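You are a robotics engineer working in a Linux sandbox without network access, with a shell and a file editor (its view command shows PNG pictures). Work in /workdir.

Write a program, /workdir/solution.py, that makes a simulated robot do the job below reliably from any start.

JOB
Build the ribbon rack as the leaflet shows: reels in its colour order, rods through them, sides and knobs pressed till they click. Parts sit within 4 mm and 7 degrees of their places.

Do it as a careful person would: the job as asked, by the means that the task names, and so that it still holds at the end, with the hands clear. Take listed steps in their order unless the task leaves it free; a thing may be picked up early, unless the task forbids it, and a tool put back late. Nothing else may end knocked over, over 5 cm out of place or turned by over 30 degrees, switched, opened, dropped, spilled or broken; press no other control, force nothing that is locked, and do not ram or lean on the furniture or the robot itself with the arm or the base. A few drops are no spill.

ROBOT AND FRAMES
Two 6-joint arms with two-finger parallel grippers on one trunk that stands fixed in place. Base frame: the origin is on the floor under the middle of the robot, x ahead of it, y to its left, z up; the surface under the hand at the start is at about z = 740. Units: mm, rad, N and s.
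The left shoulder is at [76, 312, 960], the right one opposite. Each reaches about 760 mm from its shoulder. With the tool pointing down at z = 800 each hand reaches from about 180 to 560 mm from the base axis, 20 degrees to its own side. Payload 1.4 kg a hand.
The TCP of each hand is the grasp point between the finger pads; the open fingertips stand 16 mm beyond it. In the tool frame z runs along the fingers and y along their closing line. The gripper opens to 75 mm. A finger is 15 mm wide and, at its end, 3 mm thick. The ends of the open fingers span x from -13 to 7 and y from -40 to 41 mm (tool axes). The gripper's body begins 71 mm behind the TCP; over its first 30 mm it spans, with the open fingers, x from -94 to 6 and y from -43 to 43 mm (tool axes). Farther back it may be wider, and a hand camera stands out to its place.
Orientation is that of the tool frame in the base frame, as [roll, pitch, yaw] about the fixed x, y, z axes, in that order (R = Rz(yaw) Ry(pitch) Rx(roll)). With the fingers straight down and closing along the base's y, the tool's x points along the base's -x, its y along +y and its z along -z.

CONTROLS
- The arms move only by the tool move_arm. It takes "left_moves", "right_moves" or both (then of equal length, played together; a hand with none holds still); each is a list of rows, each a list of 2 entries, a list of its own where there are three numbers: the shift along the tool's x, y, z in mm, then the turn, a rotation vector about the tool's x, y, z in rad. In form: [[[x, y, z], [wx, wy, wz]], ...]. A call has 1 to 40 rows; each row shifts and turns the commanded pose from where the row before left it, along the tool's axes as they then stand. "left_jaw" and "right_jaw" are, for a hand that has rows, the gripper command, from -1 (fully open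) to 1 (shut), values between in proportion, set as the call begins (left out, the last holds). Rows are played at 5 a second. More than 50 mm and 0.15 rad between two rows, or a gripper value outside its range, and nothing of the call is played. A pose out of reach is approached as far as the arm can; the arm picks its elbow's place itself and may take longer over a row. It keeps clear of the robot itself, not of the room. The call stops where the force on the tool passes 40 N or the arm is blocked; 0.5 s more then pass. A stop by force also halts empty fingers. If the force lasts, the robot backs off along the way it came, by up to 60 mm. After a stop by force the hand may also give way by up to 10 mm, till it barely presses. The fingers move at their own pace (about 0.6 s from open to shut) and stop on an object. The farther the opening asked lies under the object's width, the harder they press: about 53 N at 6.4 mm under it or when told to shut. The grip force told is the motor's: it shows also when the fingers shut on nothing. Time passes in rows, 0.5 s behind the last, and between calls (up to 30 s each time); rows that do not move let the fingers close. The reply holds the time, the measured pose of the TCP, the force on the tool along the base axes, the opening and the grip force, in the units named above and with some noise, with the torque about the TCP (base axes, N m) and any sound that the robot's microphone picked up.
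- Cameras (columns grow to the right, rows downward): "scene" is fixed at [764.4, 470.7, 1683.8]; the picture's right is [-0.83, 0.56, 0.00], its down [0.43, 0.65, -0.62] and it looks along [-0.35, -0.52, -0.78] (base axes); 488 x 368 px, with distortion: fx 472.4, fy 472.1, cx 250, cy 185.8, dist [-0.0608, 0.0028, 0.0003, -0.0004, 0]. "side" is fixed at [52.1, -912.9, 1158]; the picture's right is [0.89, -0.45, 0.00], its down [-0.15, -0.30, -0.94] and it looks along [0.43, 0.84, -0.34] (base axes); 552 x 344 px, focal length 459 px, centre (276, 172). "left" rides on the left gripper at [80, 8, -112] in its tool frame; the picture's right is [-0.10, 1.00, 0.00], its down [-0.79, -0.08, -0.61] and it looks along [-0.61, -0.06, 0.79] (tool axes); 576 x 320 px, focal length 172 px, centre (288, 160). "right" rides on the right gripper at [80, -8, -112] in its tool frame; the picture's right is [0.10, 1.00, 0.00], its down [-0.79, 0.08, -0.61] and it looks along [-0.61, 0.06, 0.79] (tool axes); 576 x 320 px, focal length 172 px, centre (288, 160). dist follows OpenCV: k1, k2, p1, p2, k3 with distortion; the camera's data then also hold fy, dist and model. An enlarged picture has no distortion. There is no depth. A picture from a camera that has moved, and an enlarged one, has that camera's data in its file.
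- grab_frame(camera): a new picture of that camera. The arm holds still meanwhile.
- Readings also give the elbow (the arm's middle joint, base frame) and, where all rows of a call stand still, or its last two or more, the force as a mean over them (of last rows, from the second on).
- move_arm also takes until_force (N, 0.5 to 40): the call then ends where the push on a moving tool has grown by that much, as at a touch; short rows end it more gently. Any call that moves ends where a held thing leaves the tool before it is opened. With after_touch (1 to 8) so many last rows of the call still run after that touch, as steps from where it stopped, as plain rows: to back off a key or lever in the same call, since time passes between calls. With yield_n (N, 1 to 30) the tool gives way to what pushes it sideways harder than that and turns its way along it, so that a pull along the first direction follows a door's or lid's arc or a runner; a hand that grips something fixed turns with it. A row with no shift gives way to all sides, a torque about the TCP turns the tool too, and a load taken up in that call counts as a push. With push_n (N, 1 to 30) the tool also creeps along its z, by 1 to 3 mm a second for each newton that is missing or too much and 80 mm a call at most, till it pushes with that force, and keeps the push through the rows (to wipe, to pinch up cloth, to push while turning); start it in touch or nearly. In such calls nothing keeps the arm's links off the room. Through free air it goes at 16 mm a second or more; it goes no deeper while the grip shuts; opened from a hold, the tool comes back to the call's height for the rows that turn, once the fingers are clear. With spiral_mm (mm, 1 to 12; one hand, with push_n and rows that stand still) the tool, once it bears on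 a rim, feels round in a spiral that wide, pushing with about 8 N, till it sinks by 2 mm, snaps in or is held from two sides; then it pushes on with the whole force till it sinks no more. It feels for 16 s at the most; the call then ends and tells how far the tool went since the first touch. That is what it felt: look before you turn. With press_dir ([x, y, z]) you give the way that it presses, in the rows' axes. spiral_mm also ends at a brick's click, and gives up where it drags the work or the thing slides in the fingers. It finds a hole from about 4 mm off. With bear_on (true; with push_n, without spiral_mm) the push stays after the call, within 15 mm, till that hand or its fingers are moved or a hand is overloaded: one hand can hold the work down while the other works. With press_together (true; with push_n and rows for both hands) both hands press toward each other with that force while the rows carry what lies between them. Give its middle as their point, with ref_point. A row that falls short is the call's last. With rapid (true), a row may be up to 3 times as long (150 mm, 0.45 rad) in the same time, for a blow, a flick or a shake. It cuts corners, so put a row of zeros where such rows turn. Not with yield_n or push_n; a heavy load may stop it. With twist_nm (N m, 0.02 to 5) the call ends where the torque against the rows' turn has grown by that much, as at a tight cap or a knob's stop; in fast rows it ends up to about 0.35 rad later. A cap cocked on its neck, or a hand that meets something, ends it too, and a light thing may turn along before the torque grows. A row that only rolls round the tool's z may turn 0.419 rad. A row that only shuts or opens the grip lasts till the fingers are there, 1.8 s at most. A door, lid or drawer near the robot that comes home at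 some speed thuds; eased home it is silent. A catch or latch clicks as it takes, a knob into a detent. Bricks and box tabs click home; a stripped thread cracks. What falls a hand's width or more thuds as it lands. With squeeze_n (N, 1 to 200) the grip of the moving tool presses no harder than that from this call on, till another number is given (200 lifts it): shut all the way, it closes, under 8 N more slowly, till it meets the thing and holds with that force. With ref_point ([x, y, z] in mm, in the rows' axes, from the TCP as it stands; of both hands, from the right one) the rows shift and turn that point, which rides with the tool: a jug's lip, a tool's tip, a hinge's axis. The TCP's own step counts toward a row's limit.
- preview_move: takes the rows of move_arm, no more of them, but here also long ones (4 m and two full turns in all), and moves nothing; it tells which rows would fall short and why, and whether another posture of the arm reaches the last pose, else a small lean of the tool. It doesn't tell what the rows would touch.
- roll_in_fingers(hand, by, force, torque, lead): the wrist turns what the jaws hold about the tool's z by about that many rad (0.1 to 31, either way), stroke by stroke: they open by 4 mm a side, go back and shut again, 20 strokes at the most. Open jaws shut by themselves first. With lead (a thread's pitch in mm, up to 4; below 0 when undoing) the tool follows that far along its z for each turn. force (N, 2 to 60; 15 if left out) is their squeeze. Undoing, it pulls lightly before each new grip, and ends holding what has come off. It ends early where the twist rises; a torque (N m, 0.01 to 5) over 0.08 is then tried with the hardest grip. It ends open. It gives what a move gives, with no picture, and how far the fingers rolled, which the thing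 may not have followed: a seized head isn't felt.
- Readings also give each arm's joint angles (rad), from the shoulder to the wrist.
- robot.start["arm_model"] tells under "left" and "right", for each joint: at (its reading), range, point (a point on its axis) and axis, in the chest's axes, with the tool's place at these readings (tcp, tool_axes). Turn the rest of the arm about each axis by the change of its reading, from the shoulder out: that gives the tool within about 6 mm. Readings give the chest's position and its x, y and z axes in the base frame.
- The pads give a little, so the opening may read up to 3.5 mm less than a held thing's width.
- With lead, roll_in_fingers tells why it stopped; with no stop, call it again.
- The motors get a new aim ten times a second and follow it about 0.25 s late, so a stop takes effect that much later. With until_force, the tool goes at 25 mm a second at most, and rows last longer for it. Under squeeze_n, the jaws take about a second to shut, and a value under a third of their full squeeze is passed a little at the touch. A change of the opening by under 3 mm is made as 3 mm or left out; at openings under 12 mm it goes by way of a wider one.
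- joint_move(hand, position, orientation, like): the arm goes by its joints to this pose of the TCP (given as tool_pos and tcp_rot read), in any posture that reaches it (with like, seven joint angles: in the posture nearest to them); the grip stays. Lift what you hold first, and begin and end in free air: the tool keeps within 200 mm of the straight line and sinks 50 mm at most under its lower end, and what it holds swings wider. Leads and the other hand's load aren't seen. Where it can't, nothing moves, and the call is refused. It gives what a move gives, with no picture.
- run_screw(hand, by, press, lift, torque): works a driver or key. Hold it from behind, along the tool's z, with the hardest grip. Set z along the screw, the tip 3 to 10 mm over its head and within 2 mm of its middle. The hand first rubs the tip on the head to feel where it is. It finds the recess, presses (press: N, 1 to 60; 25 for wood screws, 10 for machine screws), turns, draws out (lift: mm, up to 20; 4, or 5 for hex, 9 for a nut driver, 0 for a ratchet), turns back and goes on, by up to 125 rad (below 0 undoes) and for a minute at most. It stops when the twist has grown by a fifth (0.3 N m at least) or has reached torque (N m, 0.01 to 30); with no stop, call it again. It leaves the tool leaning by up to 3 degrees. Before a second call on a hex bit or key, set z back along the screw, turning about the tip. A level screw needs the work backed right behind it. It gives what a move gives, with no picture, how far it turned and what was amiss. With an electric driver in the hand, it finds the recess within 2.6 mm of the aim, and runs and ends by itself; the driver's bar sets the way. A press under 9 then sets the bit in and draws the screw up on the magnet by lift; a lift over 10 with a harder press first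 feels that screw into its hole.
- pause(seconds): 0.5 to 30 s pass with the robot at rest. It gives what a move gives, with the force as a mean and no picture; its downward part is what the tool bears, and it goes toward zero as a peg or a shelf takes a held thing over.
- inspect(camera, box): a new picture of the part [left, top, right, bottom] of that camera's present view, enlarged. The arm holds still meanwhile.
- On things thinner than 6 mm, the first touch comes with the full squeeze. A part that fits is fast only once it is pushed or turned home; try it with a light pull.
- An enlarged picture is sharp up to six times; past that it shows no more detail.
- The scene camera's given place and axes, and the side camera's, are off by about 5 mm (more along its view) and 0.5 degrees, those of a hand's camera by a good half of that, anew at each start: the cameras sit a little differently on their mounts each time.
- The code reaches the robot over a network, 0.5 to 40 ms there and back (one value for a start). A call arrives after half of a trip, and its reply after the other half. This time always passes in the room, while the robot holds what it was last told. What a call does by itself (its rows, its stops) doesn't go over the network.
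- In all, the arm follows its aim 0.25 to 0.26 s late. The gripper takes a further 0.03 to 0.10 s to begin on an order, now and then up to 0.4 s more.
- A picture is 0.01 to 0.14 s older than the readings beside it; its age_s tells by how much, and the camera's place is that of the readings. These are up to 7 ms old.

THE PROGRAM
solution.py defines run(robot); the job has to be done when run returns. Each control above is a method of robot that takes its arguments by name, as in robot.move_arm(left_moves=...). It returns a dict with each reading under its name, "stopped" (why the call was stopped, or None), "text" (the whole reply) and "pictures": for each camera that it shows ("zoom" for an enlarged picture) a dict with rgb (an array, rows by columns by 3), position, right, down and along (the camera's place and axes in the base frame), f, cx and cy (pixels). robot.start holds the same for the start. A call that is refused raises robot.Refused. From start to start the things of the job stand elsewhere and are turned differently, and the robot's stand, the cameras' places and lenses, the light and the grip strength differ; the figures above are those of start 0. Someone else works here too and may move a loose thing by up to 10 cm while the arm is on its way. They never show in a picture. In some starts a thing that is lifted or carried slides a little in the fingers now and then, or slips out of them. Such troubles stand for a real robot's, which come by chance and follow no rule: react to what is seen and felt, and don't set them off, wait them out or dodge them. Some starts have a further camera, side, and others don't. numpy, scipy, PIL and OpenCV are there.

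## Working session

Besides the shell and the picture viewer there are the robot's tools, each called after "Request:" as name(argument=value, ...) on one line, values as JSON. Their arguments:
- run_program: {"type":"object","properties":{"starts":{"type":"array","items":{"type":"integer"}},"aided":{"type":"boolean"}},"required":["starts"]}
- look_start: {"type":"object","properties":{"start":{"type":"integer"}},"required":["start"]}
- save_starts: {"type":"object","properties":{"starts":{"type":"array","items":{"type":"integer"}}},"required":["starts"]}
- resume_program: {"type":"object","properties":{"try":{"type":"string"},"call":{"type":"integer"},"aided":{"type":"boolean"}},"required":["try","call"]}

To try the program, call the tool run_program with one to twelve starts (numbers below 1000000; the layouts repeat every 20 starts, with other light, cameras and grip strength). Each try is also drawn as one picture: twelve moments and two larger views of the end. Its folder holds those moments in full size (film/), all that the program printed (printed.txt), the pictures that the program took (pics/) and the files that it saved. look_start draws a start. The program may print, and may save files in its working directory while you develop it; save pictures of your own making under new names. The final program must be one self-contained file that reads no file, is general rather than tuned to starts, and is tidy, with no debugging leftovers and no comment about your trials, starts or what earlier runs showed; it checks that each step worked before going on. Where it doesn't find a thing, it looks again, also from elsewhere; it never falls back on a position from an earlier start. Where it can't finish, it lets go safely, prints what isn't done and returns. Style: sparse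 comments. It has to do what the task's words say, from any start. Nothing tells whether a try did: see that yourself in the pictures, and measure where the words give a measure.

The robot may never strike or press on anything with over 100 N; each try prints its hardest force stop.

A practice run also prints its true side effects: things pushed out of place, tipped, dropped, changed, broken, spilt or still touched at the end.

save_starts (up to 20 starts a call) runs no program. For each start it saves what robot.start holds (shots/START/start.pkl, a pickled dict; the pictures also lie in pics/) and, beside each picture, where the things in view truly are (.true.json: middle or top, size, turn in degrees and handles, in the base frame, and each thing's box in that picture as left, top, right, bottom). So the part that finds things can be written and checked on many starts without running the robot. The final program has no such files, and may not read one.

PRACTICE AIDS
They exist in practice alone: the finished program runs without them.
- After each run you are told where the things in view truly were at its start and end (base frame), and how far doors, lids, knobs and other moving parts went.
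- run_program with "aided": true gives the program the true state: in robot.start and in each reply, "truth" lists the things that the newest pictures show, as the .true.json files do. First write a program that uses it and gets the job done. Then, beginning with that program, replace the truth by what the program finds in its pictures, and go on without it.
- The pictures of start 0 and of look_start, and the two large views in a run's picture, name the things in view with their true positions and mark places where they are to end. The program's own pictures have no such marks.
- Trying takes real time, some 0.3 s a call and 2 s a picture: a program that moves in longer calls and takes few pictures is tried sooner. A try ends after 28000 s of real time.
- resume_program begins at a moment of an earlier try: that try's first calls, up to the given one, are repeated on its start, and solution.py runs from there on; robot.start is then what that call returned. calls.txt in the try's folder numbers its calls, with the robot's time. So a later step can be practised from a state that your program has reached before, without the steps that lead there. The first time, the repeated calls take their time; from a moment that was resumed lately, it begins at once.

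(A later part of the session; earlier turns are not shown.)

```bash
cd /workdir; cat src/a_math.py src/b_shapes.py src/c_kit.py src/c_kit2.py
```

```text
import itertools

import cv2
import numpy as np
from scipy.spatial import ConvexHull
from scipy.spatial.transform import Rotation

EX, EY, EZ = np.eye(3)


def rot(v):
    v = np.asarray(v, float)
    return cv2.Rodrigues(v)[0] if v.ndim == 1 else Rotation.from_rotvec(v).as_matrix()


def rotvec(R):
    return Rotation.from_matrix(R).as_rotvec()


def unit(v):
    v = np.asarray(v, float)
    return v / (np.linalg.norm(v, axis=-1, keepdims=True) + 1e-12)


def norm(v):
    return float(np.linalg.norm(v))


def pose(p=(0, 0, 0), R=np.eye(3)):
    T = np.zeros(np.broadcast_shapes(np.shape(p)[:-1], np.shape(R)[:-2]) + (4, 4))
    T[..., :3, :3], T[..., :3, 3], T[..., 3, 3] = R, p, 1
    return T


def turn(axis, degrees):
    return pose(R=rot(np.multiply.outer(np.radians(degrees), axis)))


def inv(T):
    return np.linalg.inv(T)


def apply(T, X):
    return np.asarray(X, float) @ T[:3, :3].T + T[:3, 3]


def nudged(T, d):
    """T shifted by d[:3] and turned about its own origin by d[3:], both in the outer frame."""
    d = np.asarray(d, float)
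    return pose(T[..., :3, 3] + d[..., :3], rot(d[..., 3:]) @ T[..., :3, :3] if d.shape[-1] > 3 else T[..., :3, :3])


def gap(A, B):
    """The nudge that takes A to B."""
    return np.concatenate([B[..., :3, 3] - A[..., :3, 3], rotvec(B[..., :3, :3] @ A[..., :3, :3].swapaxes(-1, -2))], -1)


def lever(offset):
    """Turns a nudge about one point into the same nudge about the point `offset` farther."""
    A = np.eye(6)
    A[:3, 3:] = np.cross(offset, np.eye(3))
    return A


def swing(a, b):
    """The least rotation that takes direction a to direction b."""
    c = np.cross(unit(a), unit(b))
    return rot(unit(c) * np.arctan2(norm(c), unit(a) @ unit(b)))


def lattice(*axes):
    return np.stack(np.meshgrid(*axes, indexing="ij"), -1).reshape(-1, len(axes))
class Solid:
    """A convex piece: a box, a cylinder along one axis, or the hull of some points."""

    def __init__(self, lo, hi, colour, axis=None, points=None, edges=True):
        self.lo, self.hi = np.array(lo, float), np.array(hi, float)
        self.mid, self.half = (self.lo + self.hi) / 2, (self.hi - self.lo) / 2
        self.colour, self.axis, self.edges = np.array(colour, float), axis, edges
        self.reach = norm(self.half)
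        corners = np.array(list(itertools.product((-1, 1), repeat=3))) * self.half + self.mid
        if axis is not None:
            ring = self._ring(np.arange(24) * np.pi / 12)
            tip = np.eye(3)[axis]
            self.normals = np.vstack([tip, -tip, ring])
            self.offsets = self.normals @ self.mid + np.linalg.norm(self.normals * self.half, axis=1)
            self.points = np.vstack([self.mid + (ring[::2] + s * tip) * self.half for s in (-1, 1)])
            return
        self.points = corners if points is None else np.array(points, float)
        planes = np.unique(ConvexHull(self.points).equations.round(6), axis=0)
        self.normals, self.offsets = planes[:, :3], -planes[:, 3]
        on = np.abs(self.points @ self.normals.T - self.offsets) < 1e-3
        self.lines = [(self.points[i], self.points[j]) for i, j in itertools.combinations(range(len(on)), 2)
                      if (on[i] & on[j]).sum() >= 2]

    def _ring(self, a):
        ring = np.zeros((len(a), 3))
        ring[:, (self.axis + 1) % 3], ring[:, (self.axis + 2) % 3] = np.cos(a), np.sin(a)
        return ring

    def outline(self, eye, step):
        """Points and tangents along the edges, with a cylinder's limbs as seen from eye."""
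        out, lines = [], []
        if self.axis is None:
            lines = self.lines
        else:
            tip, r = np.eye(3)[self.axis], self.half[(self.axis + 1) % 3]
            n = max(12, int(2 * np.pi * r / step))
            a = (np.arange(n) + 0.5) * 2 * np.pi / n
            for s in (-1, 1):
                out.append((self.mid + (self._ring(a) + s * tip) * self.half, self._ring(a + np.pi / 2)))
            e = eye - self.mid
            u, v = e[(self.axis + 1) % 3], e[(self.axis + 2) % 3]
            if np.hypot(u, v) > r:
                limbs = self._ring(np.arctan2(v, u) + np.array([-1, 1]) * np.arccos(r / np.hypot(u, v)))
                lines = [(self.mid + (w - tip) * self.half, self.mid + (w + tip) * self.half) for w in limbs]
        for a, b in lines:
            length = norm(b - a)
            if length > 0.6 * step:
                n = max(1, int(length / step))
                out.append((a + np.outer((np.arange(n) + 0.5) / n, b - a), np.tile((b - a) / length, (n, 1))))
        if not out:
            return np.zeros((0, 3)), np.zeros((0, 3))
        return np.vstack([o[0] for o in out]), np.vstack([o[1] for o in out])

    def skin(self):
        """Points along the edges, for telling what comes near what."""
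        if self.reach > 400:
            return np.zeros((0, 3))
        return np.vstack([self.outline(self.mid + 1e3 * w, 2 + self.reach / 10)[0] for w in
                          ([EZ] if self.axis is None else np.delete(np.eye(3), self.axis, 0))])

    def distance(self, X):
        return (X @ self.normals.T - self.offsets).max(-1)


def box(x, y, z, colour, **kw):
    return Solid(*zip(sorted(x), sorted(y), sorted(z)), colour, **kw)


def cylinder(axis, span, radius, colour, at=(0, 0, 0), **kw):
    lo, hi = np.array(at, float) - radius, np.array(at, float) + radius
    lo[axis], hi[axis] = sorted(span)
    return Solid(lo, hi, colour, axis=axis, **kw)


def hull(points, colour, **kw):
    return Solid(np.min(points, 0), np.max(points, 0), colour, points=points, **kw)


class Body:
    def __init__(self, name, solids, T, kind=None):
        self.name, self.solids, self.T, self.kind = name, solids, T, kind or name
        self.lo, self.hi = np.array([s.lo for s in solids]), np.array([s.hi for s in solids])
        self.skin = np.vstack([s.skin() for s in solids])
        self.middle = (self.lo.min(0) + self.hi.max(0)) / 2
        self.reach = norm(self.hi.max(0) - self.middle)

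    @property
    def at(self):
        return self.T[:3, 3]

    def distance(self, X, limit):
        """Roughly the least distance of the points from the body, if it is under the limit."""
        X = (X - self.at) @ self.T[:3, :3]
        if len(X):
            for i in np.flatnonzero(((X.min(0) < self.hi + limit) & (X.max(0) > self.lo - limit)).all(1)):
                limit = min(limit, self.solids[i].distance(X).min())
        return limit


def clearance(these, those, limit=20):
    for a in these:
        skin = apply(a.T, a.skin)
        for b in those:
            if norm(apply(a.T, a.middle) - apply(b.T, b.middle)) < a.reach + b.reach + limit:
                limit = b.distance(skin, limit)
                limit = a.distance(apply(b.T, b.skin), limit)
    return limit
# The kit's drawing. Its frame lies on the mat, under the middle of the rack; the label faces -x.
MAT, TABLE, BLOCK = (122, 140, 162), (196, 165, 108), (186, 158, 112)
WALNUT, OAK, WHITE, BORE = (112, 76, 52), (200, 146, 84), (215, 212, 205), (95, 92, 88)
SHADOW, PLASTIC = (45, 30, 20), (38, 38, 38)
RIBBON = dict(red=(200, 45, 45), orange=(235, 130, 40), yellow=(230, 200, 50), green=(65, 155, 70),
              teal=(45, 170, 165), blue=(50, 95, 195), purple=(125, 70, 180), pink=(230, 130, 180))
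MAT_X, MAT_Y, GRID = (-115, 185), (-430, 430), 20
DECK, ROW, PITCH, SIDE_Y, AXLE, SIDE_TOP = 18.0, 45.0, 26.45, 61.1, 45.2, 89.6
CRADLES = dict(red=(115, -165), blue=(115, -235), purple=(-45, -165), green=(-45, -235),
               teal=(115, 165), yellow=(115, 235), orange=(-45, 165), pink=(-45, 235))
STORE_X = 35


def mat_solids():
    s = [box(MAT_X, MAT_Y, (-10, 0), MAT), box((-3000, 3000), (-3000, 3000), (-40, -10), TABLE, edges=False)]
    for x, y in CRADLES.values():
        s += [box((x + k * 16.7, x + k * 24.7), (y - 10.7, y + 10.7), (0, 7.1), BLOCK) for k in (-1, 1)]
    for g in (-1, 1):
        s.append(box((131, 159), (g * 36, g * 44), (0, 7.7), BLOCK))
        for k in (-1, 1):
            s.append(box((STORE_X + k * 9, STORE_X + k * 14), (g * 190, g * 210), (0, 3.7), BLOCK))
            s.append(box((STORE_X - 35, STORE_X + 35), (g * 375 + k * 6.6, g * 375 + k * 11.6), (0, 11.7), BLOCK))
            s += [box((x - 4, x + 4), (g * 305 + k * 5.7, g * 305 + k * 10.5), (0, 18.8), BLOCK) for x in (-15, 85)]
    return s


def base_solids():
    s = [box((-91.7, 84.7), (-84.7, 84.7), (0, DECK - 0.1), WALNUT),
         box((-89, -73.7), (-40, 40), (DECK - 1, DECK + 0.2), (235, 232, 220))]
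    for g in (-1, 1):
        x = g * ROW
        s.append(box((-40.6, 40.6), (g * 54.8, g * 67.4), (DECK - 1, DECK + 0.05), SHADOW))
        s += [box((x + k * 19.8, x + k * 24.9), (-54.3, 54.3), (DECK, DECK + 7.9), WALNUT) for k in (-1, 1)]
        s += [box((x - 19.8, x + 19.8), (k * PITCH - 1.5, k * PITCH + 1.5), (DECK, DECK + 7.9), WALNUT) for k in range(-2, 3)]
    return s


def reel_solids(colour):
    return [cylinder(1, (-10.7, -9.5), 27, WHITE), cylinder(1, (9.5, 10.7), 27, WHITE),
            cylinder(1, (-9.5, 9.5), 26.6, colour), cylinder(1, (-10.75, 10.75), 23, colour),
            cylinder(1, (-10.8, 10.8), 10.5, WHITE), cylinder(1, (-10.85, 10.85), 7.8, BORE)]


def side_solids():
    """Origin at the middle of the shoulder that comes to lie on the deck."""
    top = SIDE_TOP - DECK
    holes = [cylinder(1, (-5.9, 5.9), 5.7, (90, 60, 32), at=(g * ROW, 0, AXLE - DECK)) for g in (-1, 1)]
    return [box((-71.7, 71.7), (-5.85, 5.85), (0, top - 0.2), OAK), box((-40, 40), (-5.85, 5.85), (-12.3, 0), OAK),
            cylinder(2, (top - 0.2, top + 10.4), 4, OAK)] + holes


def rod_solids():
    """Origin under the head; the tip points along -y."""
    return [cylinder(1, (0.8, 14.6), 10.9, OAK), cylinder(1, (-144, 0.8), 4.95, OAK), cylinder(1, (-148, -144), 3, OAK, edges=False)]


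def knob_solids():
    """The hole opens toward +y."""
    return [cylinder(1, (-8.2, 9.9), 10.9, WALNUT), cylinder(1, (9, 9.95), 5, SHADOW)]


def rail_solids():
    holes = [cylinder(2, (-5.8, 5.8), 4.65, SHADOW, at=(0, g * SIDE_Y, 0)) for g in (-1, 1)]
    return [box((-10.75, 10.75), (-75.7, 75.7), (-5.75, 5.75), WALNUT)] + holes


def kit_bodies():
    """Every part where the kit stores it."""
    bodies = [Body("mat", mat_solids(), pose()), Body("base", base_solids(), pose()),
              Body("rail", rail_solids(), pose((145, 0, 14)))]
    bodies += [Body(c, reel_solids(RIBBON[c]), pose((x, y, 27)), "reel") for c, (x, y) in CRADLES.items()]
    for word, g in (("left", 1), ("right", -1)):
        bodies += [Body(word + " side", side_solids(), pose((STORE_X, g * 375, 12.5)), "side"),
                   Body(word + " rod", rod_solids(), pose((STORE_X - 66, g * 305, 19), rot(EZ * np.pi / 2)), "rod"),
                   Body(word + " knob", knob_solids(), pose((STORE_X, g * 200, 10.8)), "knob")]
    return {b.name: b for b in bodies}
def finger_solids(sign):
    """One finger in the tool's axes, its pad at y = 0."""
    def piece(*levels, **kw):
        return hull([(x, sign * y, z) for z, back, outer in levels for x in (back, 6.5) for y in (0, outer)], PLASTIC, **kw)
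    fin = [(x, sign * y, z) for x, z, outer in ((-50, -30, 8), (-50, -57, 20), (-94, -45, 12), (-94, -57, 14)) for y in (0, outer)]
    return [piece((16, -5, 2.2), (-12, -30, 7.3)), piece((-12, -30, 7.3), (-30, -52, 14), (-52, -52, 23.5)),
            piece((-52, -52, 23.5), (-76, -48, 23.5), edges=False), hull(fin, PLASTIC, edges=False)]


def palm_solids():
    return [box((-94, 7), (-43, 43), (-92, -64), PLASTIC, edges=False),
            cylinder(2, (-200, -92), 32, PLASTIC, at=(-44, 0, 0), edges=False)]


def camera_solids(y):
    cube = lattice((-14, 14), (-14, 14), (-26, 2)) @ rot(-0.66 * EY).T + (80, y, -112)
    stick = [(x, y + dy, z + dz) for x, z in ((-14, -150), (85, -130)) for dy in (-8, 8) for dz in (-9, 9)]
    return [hull(cube, PLASTIC, edges=False), hull(stick, PLASTIC, edges=False)]
```

```bash
cd /workdir; cat src/d_vision.py src/d_vision2.py
```

```text
class Eye:
    """A camera pose (x right, y down, z along) that several pictures may share."""

    def __init__(self, T):
        self.T = T


class View:
    def __init__(self, picture, eye):
        self.eye, self.f = eye, float(picture["f"])
        self.centre = np.array([picture["cx"], picture["cy"]], float) - 0.5
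        rgb = np.ascontiguousarray(picture["rgb"][..., :3])
        if picture.get("dist") is not None:
            K = np.array([[self.f, 0, self.centre[0]], [0, picture.get("fy", self.f), self.centre[1]], [0, 0, 1]])
            flat = K.copy()
            flat[1, 1] = self.f
            rgb = cv2.undistort(rgb, K, np.array(picture["dist"], float), None, flat)
        self.rgb = rgb
        self.size = np.array(rgb.shape[1::-1])
        self.tone = cv2.GaussianBlur(tone(rgb), (0, 0), 0.7)

    def project(self, X):
        C = apply(inv(self.eye.T), X)
        return self.centre + self.f * C[..., :2] / np.maximum(C[..., 2:], 1.0), C[..., 2]

    def rays(self, uv):
        d = (np.asarray(uv, float) - self.centre) / self.f
        return np.concatenate([d, np.ones(d.shape[:-1] + (1,))], -1) @ self.eye.T[:3, :3].T

    def inside(self, uv, margin=0):
        return ((uv >= margin) & (uv <= self.size - 1 - margin)).all(-1)


def tone(rgb):
    return np.log(np.asarray(rgb, np.float32) + 25)


def camera_pose(picture):
    R = np.column_stack([picture[k] for k in ("right", "down", "along")])
    return pose(picture["position"], Rotation.from_matrix(R).as_matrix())


def cast(bodies, origin, rays):
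    """First hit of each ray: its depth, the solid's running number and its shaded colour."""
    depth, which = np.full(len(rays), np.inf), np.full(len(rays), -1)
    colour = np.zeros((len(rays), 3))
    length = np.linalg.norm(rays, axis=1)
    k = -1
    for body in bodies:
        R = body.T[:3, :3]
        o, d = (origin - body.at) @ R, rays @ R
        mids = np.array([s.mid for s in body.solids]) - o
        reach = np.array([s.reach for s in body.solids])
        slack = (mids ** 2).sum(1) - reach ** 2
        near = (mids @ d.T >= np.sqrt(np.maximum(slack, 0))[:, None] * length) | (slack < 0)[:, None]
        for s, mask in zip(body.solids, near):
            k += 1
            i = np.flatnonzero(mask)
            if not len(i):
                continue
            slope = d[i] @ s.normals.T + 1e-12
            t = (s.offsets - s.normals @ o) / slope
            entering = np.where(slope < 0, t, -np.inf)
            face = entering.argmax(1)
            enter = entering[np.arange(len(i)), face]
            hit = (enter < np.where(slope > 0, t, np.inf).min(1)) & (enter > 0) & (enter < depth[i])
            i, up = i[hit], s.normals[face[hit]] @ R[2]
            depth[i], which[i] = enter[hit], k
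            colour[i] = s.colour * (0.68 + 0.32 * up[:, None])
    return depth, which, colour


class Edges:
    """Visible points of the model's edges in one view, with the change of colour expected across each.

    An edge is `faint` where like colours meet, so that only the light tells which side is the brighter.
    """

    def __init__(self, view, bodies, wanted, spacing=7.0, grid=True):
        self.view, self.bodies = view, bodies
        eye = view.eye.T[:3, 3]
        parts, k = [], -1
        for b, body in enumerate(bodies):
            local = apply(inv(body.T), eye)
            for s in body.solids:
                k += 1
                if body not in wanted or not s.edges:
                    continue
                uv, z = view.project(apply(body.T, s.mid))
                if z < -s.reach or (z > 2 * s.reach and not view.inside(uv, -2.5 * view.f * s.reach / z)):
                    continue
                P, D = s.outline(local, max(1.0, spacing * max(norm(local - s.mid), 80) / view.f))
                parts.append((P, D, np.full(len(P), b), np.full(len(P), k), np.zeros(len(P), bool)))
            if body.name == "mat" and body in wanted and grid:
                P, D = grid_marks()
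                first = k + 1 - len(body.solids)
                parts.append((P, D, np.full(len(P), b), np.full(len(P), first), np.ones(len(P), bool)))
        parts.append((np.zeros((0, 3)), np.zeros((0, 3)), np.zeros(0, int), np.zeros(0, int), np.zeros(0, bool)))
        self.P, self.D, self.body, self.solid, self.ridge = (np.concatenate(c) for c in zip(*parts))
        X, D = self.world()
        self.uv, z = view.project(X)
        t = view.project(X + 0.1 * D)[0] - self.uv
        self.tangent = unit(t)
        self.normal = self.tangent[:, ::-1] * [1, -1]
        self.z = z
        across = np.abs((unit(X - eye) * np.cross(D, EZ)).sum(1))
        fine = view.f / np.maximum(z, 1) * np.sqrt(np.maximum(1 - across ** 2, 0)) > 0.75
        self.keep((z > 20) & view.inside(self.uv, 4) & (np.linalg.norm(t, axis=1) * z > 0.025 * view.f) & (fine | ~self.ridge))
        wide = np.where(self.ridge, 3.0, 1.1)[:, None] * self.normal
        n = len(self.uv)
        depth, which, colour = cast(bodies, eye, view.rays(np.vstack([self.uv - wide, self.uv + wide])))
        own = (which.reshape(2, n) == self.solid)
        clear = depth.reshape(2, n).min(0) > self.z - 2.0 - 6 * self.z / view.f
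        change = tone(colour[n:]) - tone(colour[:n])
        self.change = np.where(self.ridge[:, None], 0.1, change)
        self.faint = ~self.ridge & (np.linalg.norm(change, axis=1) < 0.22)
        self.change[self.faint] = 0.25
        inner = self.faint & (np.abs(np.diff(np.minimum(depth, 1e5).reshape(2, n), axis=0)[0]) < 4 + 12 * self.z / view.f)
        outline = own.any(0) & clear & (which.reshape(2, n) >= 0).all(0)
        self.keep(np.where(self.ridge, own.all(0), outline & ~(inner | self.faint & own.all(0))))

    def keep(self, mask):
        for name, value in list(vars(self).items()):
            if isinstance(value, np.ndarray):
                setattr(self, name, value[mask])

    def world(self):
        T = np.array([b.T for b in self.bodies])[self.body]
        return np.einsum("nij,nj->ni", T[:, :3, :3], self.P) + T[:, :3, 3], np.einsum("nij,nj->ni", T[:, :3, :3], self.D)

    def search(self, reach):
        """How well the picture answers at each whole offset along the normals, and the best three spots."""
        n = len(self.uv)
        self.answer = np.zeros((n, 2 * reach + 3))
        self.spots, self.strength = np.zeros((n, 3)), np.zeros((n, 3))
        if not n:
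            return
        offsets = np.arange(-reach - 3, reach + 4)
        line = self.uv[:, None] + offsets[:, None] * self.normal[:, None]
        profile = np.zeros((n, len(offsets), 3))
        for along in (-2.0, -0.7, 0.7, 2.0):
            at = (line + along * self.tangent[:, None]).astype(np.float32)
            profile += cv2.remap(self.view.tone, at[..., 0], at[..., 1], cv2.INTER_LINEAR, borderMode=cv2.BORDER_REPLICATE) / 4
        step = profile[:, 3:-1] - profile[:, 1:-3]
        crest = np.minimum(profile[:, 2:-2] - profile[:, :-4], profile[:, 2:-2] - profile[:, 4:]).mean(2)
        bend = (profile[:, 2:-2] - (profile[:, :-4] + profile[:, 4:]) / 2).mean(2)
        size = np.linalg.norm(self.change, axis=1)[:, None]
        fit = np.einsum("nkc,nc->nk", step, self.change) / size
        fit[self.faint] = np.abs(fit[self.faint])
        alike = np.clip((fit / (np.linalg.norm(step, axis=2) + 1e-6) - 0.45) / 0.35, 0, 1)
        ridge = self.ridge[:, None]
        raw = np.where(ridge, bend, fit)
        self.answer = np.where(ridge, np.clip(crest / 0.035, 0, 1) * (crest < 0.3),
                               np.clip(fit / (0.1 + 0.22 * size), 0, 1) * alike)
        a, b, c = raw[:, :-2], raw[:, 1:-1], raw[:, 2:]
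        peak = np.where((b > a) & (b >= c) & (self.answer[:, 1:-1] > 0.3), self.answer[:, 1:-1] + 0.3 * np.tanh(b), 0)
        best = np.argsort(-peak, axis=1)[:, :3]
        fine = np.arange(-reach, reach + 1) + 0.5 * (a - c) / np.minimum(a - 2 * b + c, -1e-9) * (peak > 0)
        self.spots = np.take_along_axis(fine, best, 1)
        self.strength = np.minimum(np.take_along_axis(peak, best, 1), 1)

    def residuals(self, scale):
        """Distance to the likeliest spot, its weight, and its slope with respect to a shift of the point."""
        X = self.world()[0]
        uv, z = self.view.project(X)
        miss = self.spots - ((uv - self.uv) * self.normal).sum(1)[:, None]
        weight = self.strength / (1 + (miss / scale) ** 2) ** 2
        pick = weight.argmax(1)[:, None]
        flat = (uv - self.view.centre) / self.view.f
        slope = np.column_stack([self.normal, -(self.normal * flat).sum(1)]) * (self.view.f / z)[:, None]
        return X, np.take_along_axis(miss, pick, 1)[:, 0], np.take_along_axis(weight, pick, 1)[:, 0], slope @ self.view.eye.T[:3, :3].T


def grid_marks():
    xs, ys = (np.arange(lo + GRID, hi, GRID) for lo, hi in (MAT_X, MAT_Y))
    a = [(x, y + k * GRID, 0) for x in xs for y in ys[:-1] for k in (0.3, 0.7)]
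    b = [(x + k * GRID, y, 0) for x in xs[:-1] for y in ys for k in (0.3, 0.7)]
    return np.array(a + b), np.array([EY] * len(a) + [EX] * len(b))
def spread(shift, turn, about=(0, 0, 0)):
    """Information matrix of a nudge that is known to `shift` mm and `turn` rad at the offset `about`."""
    A = lever(about)
    return A.T @ np.diag(1 / np.r_[np.broadcast_to(shift, 3), np.broadcast_to(turn, 3)] ** 2) @ A


def fit(views, bodies, wanted, free, stages, riding=()):
    """Move the eyes and bodies in `free` (thing -> information matrix) till the edges lie on the pictures' edges.

    Bodies in `riding` (body -> eye) are carried along with that eye. Returns the edges and the covariances.
    """
    things, riding = list(free), dict(riding)
    slot = {t: slice(6 * i, 6 * i + 6) for i, t in enumerate(things)}
    moved = np.zeros(6 * len(things))
    prior = np.zeros((len(moved), len(moved)))
    for t in things:
        prior[slot[t], slot[t]] = free[t]
    for reach, scales in stages:
        sets = [Edges(v, bodies, wanted) for v in views]
        for E in sets:
            E.search(reach)
        for scale in np.repeat(scales, 2):
            H, g = prior.copy(), -prior @ moved
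            for E in sets:
                X, miss, weight, slope = E.residuals(scale)
                A = np.zeros((len(X), len(moved)))

                def pull(thing, rows, sign):
                    if thing in slot:
                        A[rows, slot[thing]] += sign * np.hstack([slope[rows], np.cross(X[rows] - thing.T[:3, 3], slope[rows])])

                pull(E.view.eye, slice(None), -1)
                for b in np.unique(E.body):
                    pull(bodies[b], E.body == b, 1)
                    pull(riding.get(bodies[b]), E.body == b, 1)
                weight = weight / (1.5 * scale) ** 2
                H, g = H + (A.T * weight) @ A, g + (A.T * weight) @ miss
            step = np.linalg.solve(H, g)
            moved += step
            for t in sorted(things, key=lambda t: isinstance(t, Eye)):
                before, t.T = t.T, nudged(t.T, step[slot[t]])
                for body, eye in riding.items():
                    if eye is t:
                        body.T = t.T @ inv(before) @ body.T
    C = np.linalg.inv(H)
    return sets, {t: C[slot[t], slot[t]] for t in things}


def agreement(sets, bodies=None, scale=1.5):
    """The share of expected edge points that the pictures confirm, and their number."""
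    hits = total = 0
    for E in sets:
        rows = ~E.faint & np.isin(E.body, [i for i, b in enumerate(E.bodies) if bodies is None or b in bodies])
        if rows.any():
            hits, total = hits + (E.residuals(scale)[2][rows] > 0.3).sum(), total + rows.sum()
    return hits / max(total, 1), int(total)


def scan(E, moves, blur=1.6, most=500):
    """Score of each rigid move (4 x 4, in the kit's frame) of the edge points."""
    rows = np.flatnonzero(~E.ridge & ~E.faint)
    if not len(rows):
        return np.zeros(len(moves))
    rows = rows[np.linspace(0, len(rows) - 1, min(most, len(rows))).astype(int)]
    soft = cv2.GaussianBlur(E.view.tone, (0, 0), blur)
    slopes = np.stack(np.gradient(soft, axis=(1, 0)), -1).reshape(-1, 6) * 2.5 * blur
    size = np.linalg.norm(E.change[rows], axis=1)
    expect = (unit(E.change[rows])[:, :, None] * E.normal[rows][:, None]).reshape(-1, 6).astype(np.float32)
    X = np.c_[E.world()[0][rows], np.ones(len(rows))]
    scores = []
    for chunk in np.array_split(inv(E.view.eye.T) @ moves, len(moves) // 400 + 1):
        C = X @ chunk[:, :3].transpose(0, 2, 1)
        uv = np.rint(E.view.centre + E.view.f * C[..., :2] / np.maximum(C[..., 2:], 1)).astype(int)
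        seen = E.view.inside(uv)
        got = slopes[(uv[..., 1] * E.view.size[0] + uv[..., 0]) * seen]
        along = (got * expect).sum(-1)
        alike = np.clip(along / (np.linalg.norm(got, axis=-1) + 0.03), 0, 1)
        scores.append((np.clip(along / (0.1 + 0.3 * size), 0, 1) * alike ** 2 * seen).mean(1))
    return np.concatenate(scores)


def turns_about(point, vectors):
    moves = np.tile(np.eye(4), (len(vectors), 1, 1))
    moves[:, :3, :3] = Rotation.from_rotvec(vectors).as_matrix()
    moves[:, :3, 3] = point - moves[:, :3, :3] @ point
    return moves


def peaks(scores, places, apart, count):
    chosen = []
    for i in np.argsort(-scores)[:2000]:
        if all(norm(places[i] - places[j]) > apart for j in chosen):
            chosen.append(i)
            if len(chosen) == count:
                break
    return chosen


WIDE = ((12, (7, 5, 3.5)), (6, (2.5, 1.7)), (4, (1.3, 1.0)))
NARROW = WIDE[1:]
```

```bash
cd /workdir; cat src/d_vision3.py src/e_chain.py src/f_arm.py
```

```text
def locate(view, bodies, wanted, doubt, riding=()):
    """Find the eye when it may be turned by `doubt` rad from where it is thought to be."""
    eye, start = view.eye, view.eye.T
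    held = {body: inv(start) @ body.T for body in riding}
    step = max(2.4 / view.f, doubt / 12)
    steps = np.arange(-doubt, doubt + 1e-6, step)
    turns = lattice(steps, steps, np.linspace(-0.7, 0.7, 2 * int(doubt / 0.04) + 3) * doubt) @ start[:3, :3].T
    moves = turns_about(start[:3, 3], turns)
    scores = scan(Edges(view, bodies, wanted, grid=False), moves, max(1.6, 0.6 * step * view.f))
    found = []
    for i in peaks(scores, turns, 3 * step, 3):
        eye.T = inv(moves[i]) @ start
        for body, T in held.items():
            body.T = eye.T @ T
        sets, _ = fit([view], bodies, wanted, {eye: spread(15, 0.1)}, WIDE, dict.fromkeys(riding, eye))
        found.append((agreement(sets)[0], eye.T))
        if found[-1][0] > 0.55:
            break
    score, eye.T = max(found, key=lambda f: f[0])
    for body, T in held.items():
        body.T = eye.T @ T
    return score


def find_kit(picture, bodies, height, cell=8, half=480):
    """The kit's pose in the base frame, the camera's in the kit's, and how well the picture bears them out."""
    camera = camera_pose(picture)
    view = View(picture, Eye(camera))
    xs, ys = np.arange(-half, 900 + half, cell), np.arange(-600 - half, 600 + half, cell)
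    uv, depth = view.project(lattice(xs, ys, [height + 10]).reshape(len(xs), len(ys), 3))
    uv = np.where(depth[..., None] > 100, uv, -1e3).astype(np.float32)
    plan = cv2.remap(cv2.GaussianBlur(view.tone, (0, 0), 1.2), uv[..., 0], uv[..., 1], cv2.INTER_LINEAR,
                     borderValue=view.tone.mean((0, 1)).tolist())
    span = np.arange(-half, half + 1, cell)
    spots = lattice(span, span, [0])
    drawn = tone(cast(bodies, 5000 * EZ, spots - 5000 * EZ)[2]).reshape(len(span), len(span), 3)
    within = (np.abs(spots[:, :2] - (np.mean(MAT_X), 0)) < (np.ptp(MAT_X) / 2 + 25, MAT_Y[1] + 25)).all(1)
    within = within.reshape(len(span), -1).astype(np.float32)
    hue = np.array([[0.4, 0.4, 0.4], [1.5, 0, -1.5], [-1, 2, -1]], np.float32).T
    plan, drawn = plan @ hue, cv2.GaussianBlur(drawn, (0, 0), 0.8) @ hue
    guesses = []
    for yaw in range(0, 360, 4):
        M = cv2.getRotationMatrix2D((half / cell, half / cell), yaw, 1)
        mask = cv2.warpAffine(within, M, within.shape)[..., None]
        turned = cv2.warpAffine(drawn, M, within.shape)
        match = cv2.matchTemplate(plan, (turned - (turned * mask).sum((0, 1)) / mask.sum()) * mask, cv2.TM_CCORR)
        i, j = np.unravel_index(match.argmax(), match.shape)
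        guesses.append((match.max(), pose((xs[i] + half, ys[j] + half, height)) @ turn(EZ, yaw)))
    found = []
    for _, guess in sorted(guesses, key=lambda g: -g[0])[:2]:
        view.eye.T = inv(guess) @ camera
        found.append((locate(view, bodies, bodies, 0.025), view.eye.T))
    score, eye = max(found, key=lambda f: f[0])
    kit = camera @ inv(eye)
    return pose(kit[:3, 3], swing(kit[:3, 2], EZ) @ kit[:3, :3]), eye, score
class Chain:
    """An arm's kinematics, for one posture or a stack of them."""

    def __init__(self, model, chest):
        self.used = [i for i, a in enumerate(model["axis"]) if norm(a) > 0.5]
        self.at, self.range = (np.array(model[k], float)[self.used] for k in ("at", "range"))
        self.axis = unit(np.array(model["axis"], float)[self.used] @ chest[:3, :3].T)
        self.point = apply(chest, np.array(model["point"], float)[self.used])
        self.cross = np.cross(np.eye(3), self.axis[:, None])
        R = Rotation.from_matrix(np.array(model["tool_axes"], float).T).as_matrix()
        self.tool = chest @ pose(model["tcp"], R)

    def forward(self, q):
        """The tool's pose, its Jacobian and the joints' places."""
        a = (q - self.at)[..., None, None]
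        turns = np.eye(3) + np.sin(a) * self.cross + (1 - np.cos(a)) * (self.cross @ self.cross)
        R, p = np.eye(3), np.zeros(3)
        axes, points = np.zeros((2,) + q.shape + (3,))
        for i in range(6):
            axes[..., i, :], points[..., i, :] = R @ self.axis[i], R @ self.point[i] + p
            R = R @ turns[..., i, :, :]
            p = points[..., i, :] - R @ self.point[i]
        T = pose(p, R) @ self.tool
        J = np.concatenate([np.cross(axes, T[..., None, :3, 3] - points), axes], -1)
        return T, J.swapaxes(-1, -2), points

    def bent(self, T):
        """A half-bent posture that faces T."""
        a, b = self.point[3] - self.point[0], T[..., :3, 3] - self.point[0]
        bearing = np.arctan2(a[0] * b[..., 1] - a[1] * b[..., 0], a[0] * b[..., 0] + a[1] * b[..., 1])
        q = np.zeros(bearing.shape + (6,)) + (0, 0.7, 1.5, 0.6, np.pi / 2, 0)
        q[..., 0] = self.at[0] + bearing * self.axis[0, 2]
        return q

    def inverse(self, T, q=None):
        """Joint angles for T, from the posture q on, and whether they reach it."""
        q = self.bent(T) if q is None else np.broadcast_to(q, T.shape[:-2] + (6,))
        scale = np.array([1, 1, 1, 250, 250, 250.0])
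        for _ in range(25):
            now, J, _ = self.forward(q)
            e, Jt = gap(now, T) * scale, J.swapaxes(-1, -2) * scale
            miss = np.linalg.norm(e, axis=-1)
            if miss.max() < 0.02:
                break
            damping = (1 + 20 * miss)[..., None, None] * np.eye(6)
            step = np.linalg.solve(Jt @ Jt.swapaxes(-1, -2) + damping, Jt @ e[..., None])[..., 0]
            q = np.clip(q + step / np.maximum(1, np.abs(step).max(-1, keepdims=True) / 0.6), *self.range.T)
        return q, miss < 0.5

    def weight(self, q):
        """Roughly the torque of the arm's own weight on each joint."""
        T, J, points = self.forward(q)
        hand = T[..., :3, 3] - 130 * T[..., :3, 2] - 44 * T[..., :3, 0]
        torque = np.zeros(q.shape)
        for last, mass, at in ((2, 1.4, points[..., 1:3, :].mean(-2)), (3, 1.0, points[..., 2:4, :].mean(-2)),
                               (4, 0.5, points[..., 3, :]), (6, 1.0, hand)):
            torque[..., :last] -= 0.0098 * mass * np.cross(J[..., 3:, :].swapaxes(-1, -2), at[..., None, :] - points)[..., :last, 2]
        return torque
class Snag(Exception):
    """A step did not work out."""


class Arm:
    """One arm: where its tool truly is, and how to get it to a place in spite of friction, play and sag.

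    The true pose differs from the read one by a model (joint zeros, play, flex, a shift, the tool's seat and
    a local rest) that a Kalman filter learns from the hand camera.
    """

    ZERO, PLAY, FLEX, SHIFT, SEAT, REST = (slice(a, b) for a, b in ((0, 6), (6, 12), (12, 18), (18, 21), (21, 27), (27, 33)))
    DOUBT = np.r_[[0.06] * 6, 0.003, 0.001, 0.001, [0.003] * 3, 0, 0.003, 0.004, [0.015] * 3, [18] * 3,
                  [1.5] * 3, [0.008] * 3, [1.0] * 3, [0.005] * 3]
    STIFFNESS = np.array([80, 80, 80, 10, 10, 10]) * 1e3

    def __init__(self, name, reply, kit):
        self.name, self.kit = name, kit
        self.chain = Chain(reply["arm_model"][name], inv(kit) @ pose(reply["chest position"], np.transpose(reply["chest axes"])))
        self.x, self.P = np.zeros(33), np.diag(self.DOUBT ** 2)
        self.x[self.PLAY] = 0.003, 0.001, 0.001, 0.004, 0.004, 0.004
        self.drag = np.array([[-9, -31, -23, -26, -20, -18], [8, 26, 10, 28, 20, 18]]) / 1000
        self.slack, self.heading, self.run, self.q = np.zeros(6), np.zeros(6), np.zeros(6), self.chain.at
        self.read(reply)
        self.aim, self.slack = self.q.copy(), np.zeros(6)
        self.mount = inv(self.read_pose) @ inv(kit) @ camera_pose(reply["pictures"][name])
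        self.fingers = [Body("finger", finger_solids(g), pose()) for g in (-1, 1)]
        self.palm = Body("palm", palm_solids() + camera_solids(self.mount[1, 3]), pose())
        lengths = np.linalg.norm(np.diff(self.chain.point[1:4], axis=0), axis=1)
        self.links = [Body("link", [cylinder(2, (-35, n + 35), 42, PLASTIC, edges=False)], pose()) for n in (*lengths, 74)]
        self.load = self.grip = None

    def read(self, reply):
        told = {key: np.array(reply[f"{self.name}_{key}"], float) for key in ("tool_pos", "tcp_rot", "joint angles", "wrist_force")}
        self.read_pose = inv(self.kit) @ pose(told["tool_pos"], Rotation.from_euler("xyz", told["tcp_rot"]).as_matrix())
        self.force, self.opening = told["wrist_force"] @ self.kit[:3, :3], float(reply[self.name + "_opening"])
        q = told["joint angles"][self.chain.used]
        T, J, _ = self.chain.forward(q)
        weight = np.r_[[100.0] * 3, [1e6] * 3]
        q = q + np.linalg.solve((J.T * weight) @ J + 5e6 * np.eye(6), (J.T * weight) @ gap(T, self.read_pose))
        self.moved, self.q = q - self.q, q
        self.slack = np.clip(self.slack + self.moved / self.play, -1, 1)
        keep = np.exp(-np.abs(self.moved).sum() / 1.2)
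        self.x[self.REST] *= keep
        self.P[self.REST] *= keep
        self.P[:, self.REST] *= keep
        self.P[self.REST, self.REST] += np.diag(self.DOUBT[self.REST] ** 2) * (1.01 - keep ** 2)

    @property
    def play(self):
        return np.maximum(self.x[self.PLAY], 0.0008)

    @property
    def posture(self):
        return self.q - self.play * self.slack

    @property
    def tool(self):
        return self.forward(self.posture)[0]

    def forward(self, posture):
        T, J, points = self.chain.forward(posture + self.x[self.ZERO] + self.x[self.FLEX] * self.chain.weight(posture))
        T = nudged(T @ nudged(np.eye(4), self.x[self.SEAT]), self.x[self.REST] + np.r_[self.x[self.SHIFT], 0, 0, 0])
        return T, J, points + self.x[self.SHIFT]

    def inverse(self, T, near=None):
        """Postures that truly put the tool at T, and how far they stay from the joints' ends (below 0: out of reach)."""
        T = nudged(T, -self.x[self.REST] - np.r_[self.x[self.SHIFT], 0, 0, 0]) @ inv(nudged(np.eye(4), self.x[self.SEAT]))
        u, reached = self.chain.inverse(T, near)
        q = u - self.x[self.ZERO]
        for _ in range(2):
            q = u - self.x[self.ZERO] - self.x[self.FLEX] * self.chain.weight(q)
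        room = np.minimum(q - self.chain.range[:, 0] - (0, 0, 0.4, 0, 0, 0), self.chain.range[:, 1] - q).min(-1)
        return q, np.where(reached, room - 0.06, -1)

    def hand(self, tool=None, opening=None):
        """The hand's bodies, placed at that pose."""
        self.palm.T = self.tool if tool is None else tool
        for g, finger in zip((-0.5, 0.5), self.fingers):
            finger.T = self.palm.T @ pose(EY * g * (self.opening if opening is None else opening))
        return self.fingers + [self.palm]

    def limb(self, posture=None):
        """The links' bodies, placed at that posture."""
        tool, _, points = self.forward(self.posture if posture is None else posture)
        joints = [*points[1:4], apply(tool, (-45, 0, -166))]
        for link, a, b in zip(self.links, joints, joints[1:]):
            link.T = pose(a, swing(EZ, b - a))
        return self.links

    def slopes(self):
        T, J, _ = self.forward(self.posture)
        return np.hstack([J, -J * self.slack, J * self.chain.weight(self.q), np.eye(6, 3), np.kron(np.eye(2), T[:3, :3]), np.eye(6)])

    def doubt(self):
        """Covariance of the camera's pose."""
        H = lever(self.tool[:3, :3] @ self.mount[:3, 3]) @ self.slopes()
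        return H @ self.P @ H.T

    def learn(self, eye, covariance):
        """Take in where the camera was seen to be."""
        A = lever(-eye[:3, :3] @ self.mount[:3, :3].T @ self.mount[:3, 3])
        noise = A @ covariance @ A.T + np.diag([0.1] * 3 + [0.001] * 3) ** 2
        before = self.x.copy()
        for _ in range(3):
            H = self.slopes()
            gain = self.P @ H.T @ np.linalg.inv(H @ self.P @ H.T + noise)
            self.x = before + gain @ (gap(self.tool, eye @ inv(self.mount)) + H @ (self.x - before))
        self.P = self.P - gain @ H @ self.P
        self.P = (self.P + self.P.T) / 2

    def aims(self, path):
        """Joint commands that lead each joint by its friction and play along a path of postures."""
        out, at, aim, self.run = [], self.posture, self.aim, np.zeros(6)
        for step in path:
            way = np.sign(step - at) * (np.abs(step - at) > 3e-4)
            aim = np.where(way == 0, aim, step + self.play * way + np.where(way > 0, self.drag[1], self.drag[0]))
            self.run = np.where(way == 0, self.run, self.run * (way == self.heading) + np.abs(step - at))
            at, self.heading = np.where(way == 0, at, step), np.where(way == 0, self.heading, way)
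            out.append(aim)
        return np.array(out)

    def note_drag(self):
        """Learn how far each joint trails its command, from those that have just made a run."""
        change = (self.aim - self.q - np.where(self.heading > 0, self.drag[1], self.drag[0])) * (self.run > 0.007)
        self.drag += np.clip(change, -0.02, 0.02) * np.where(self.heading > 0, [[0.15], [0.6]], [[0.6], [0.15]])
        self.slack, self.run = np.where(self.run > 0.007, self.heading, self.slack), np.zeros(6)

    def note_touch(self):
        """A push on the hand bends the arm in ways that the readings miss."""
        self.P[self.REST, self.REST] += np.diag(self.DOUBT[self.REST] ** 2) * 0.5

    def brace(self, force, point):
        """What must be added to the joints' commands for the hand to push with that force at that point."""
        T, J, _ = self.forward(self.posture)
        return np.r_[force, np.cross(point - T[:3, 3], force)] @ J / self.STIFFNESS

    def rows(self, aims):
        T = self.chain.forward(np.vstack([self.aim, aims]))[0]
        steps = inv(T[:-1]) @ T[1:]
        return np.stack([steps[:, :3, 3], rotvec(steps[:, :3, :3])], 1)
```

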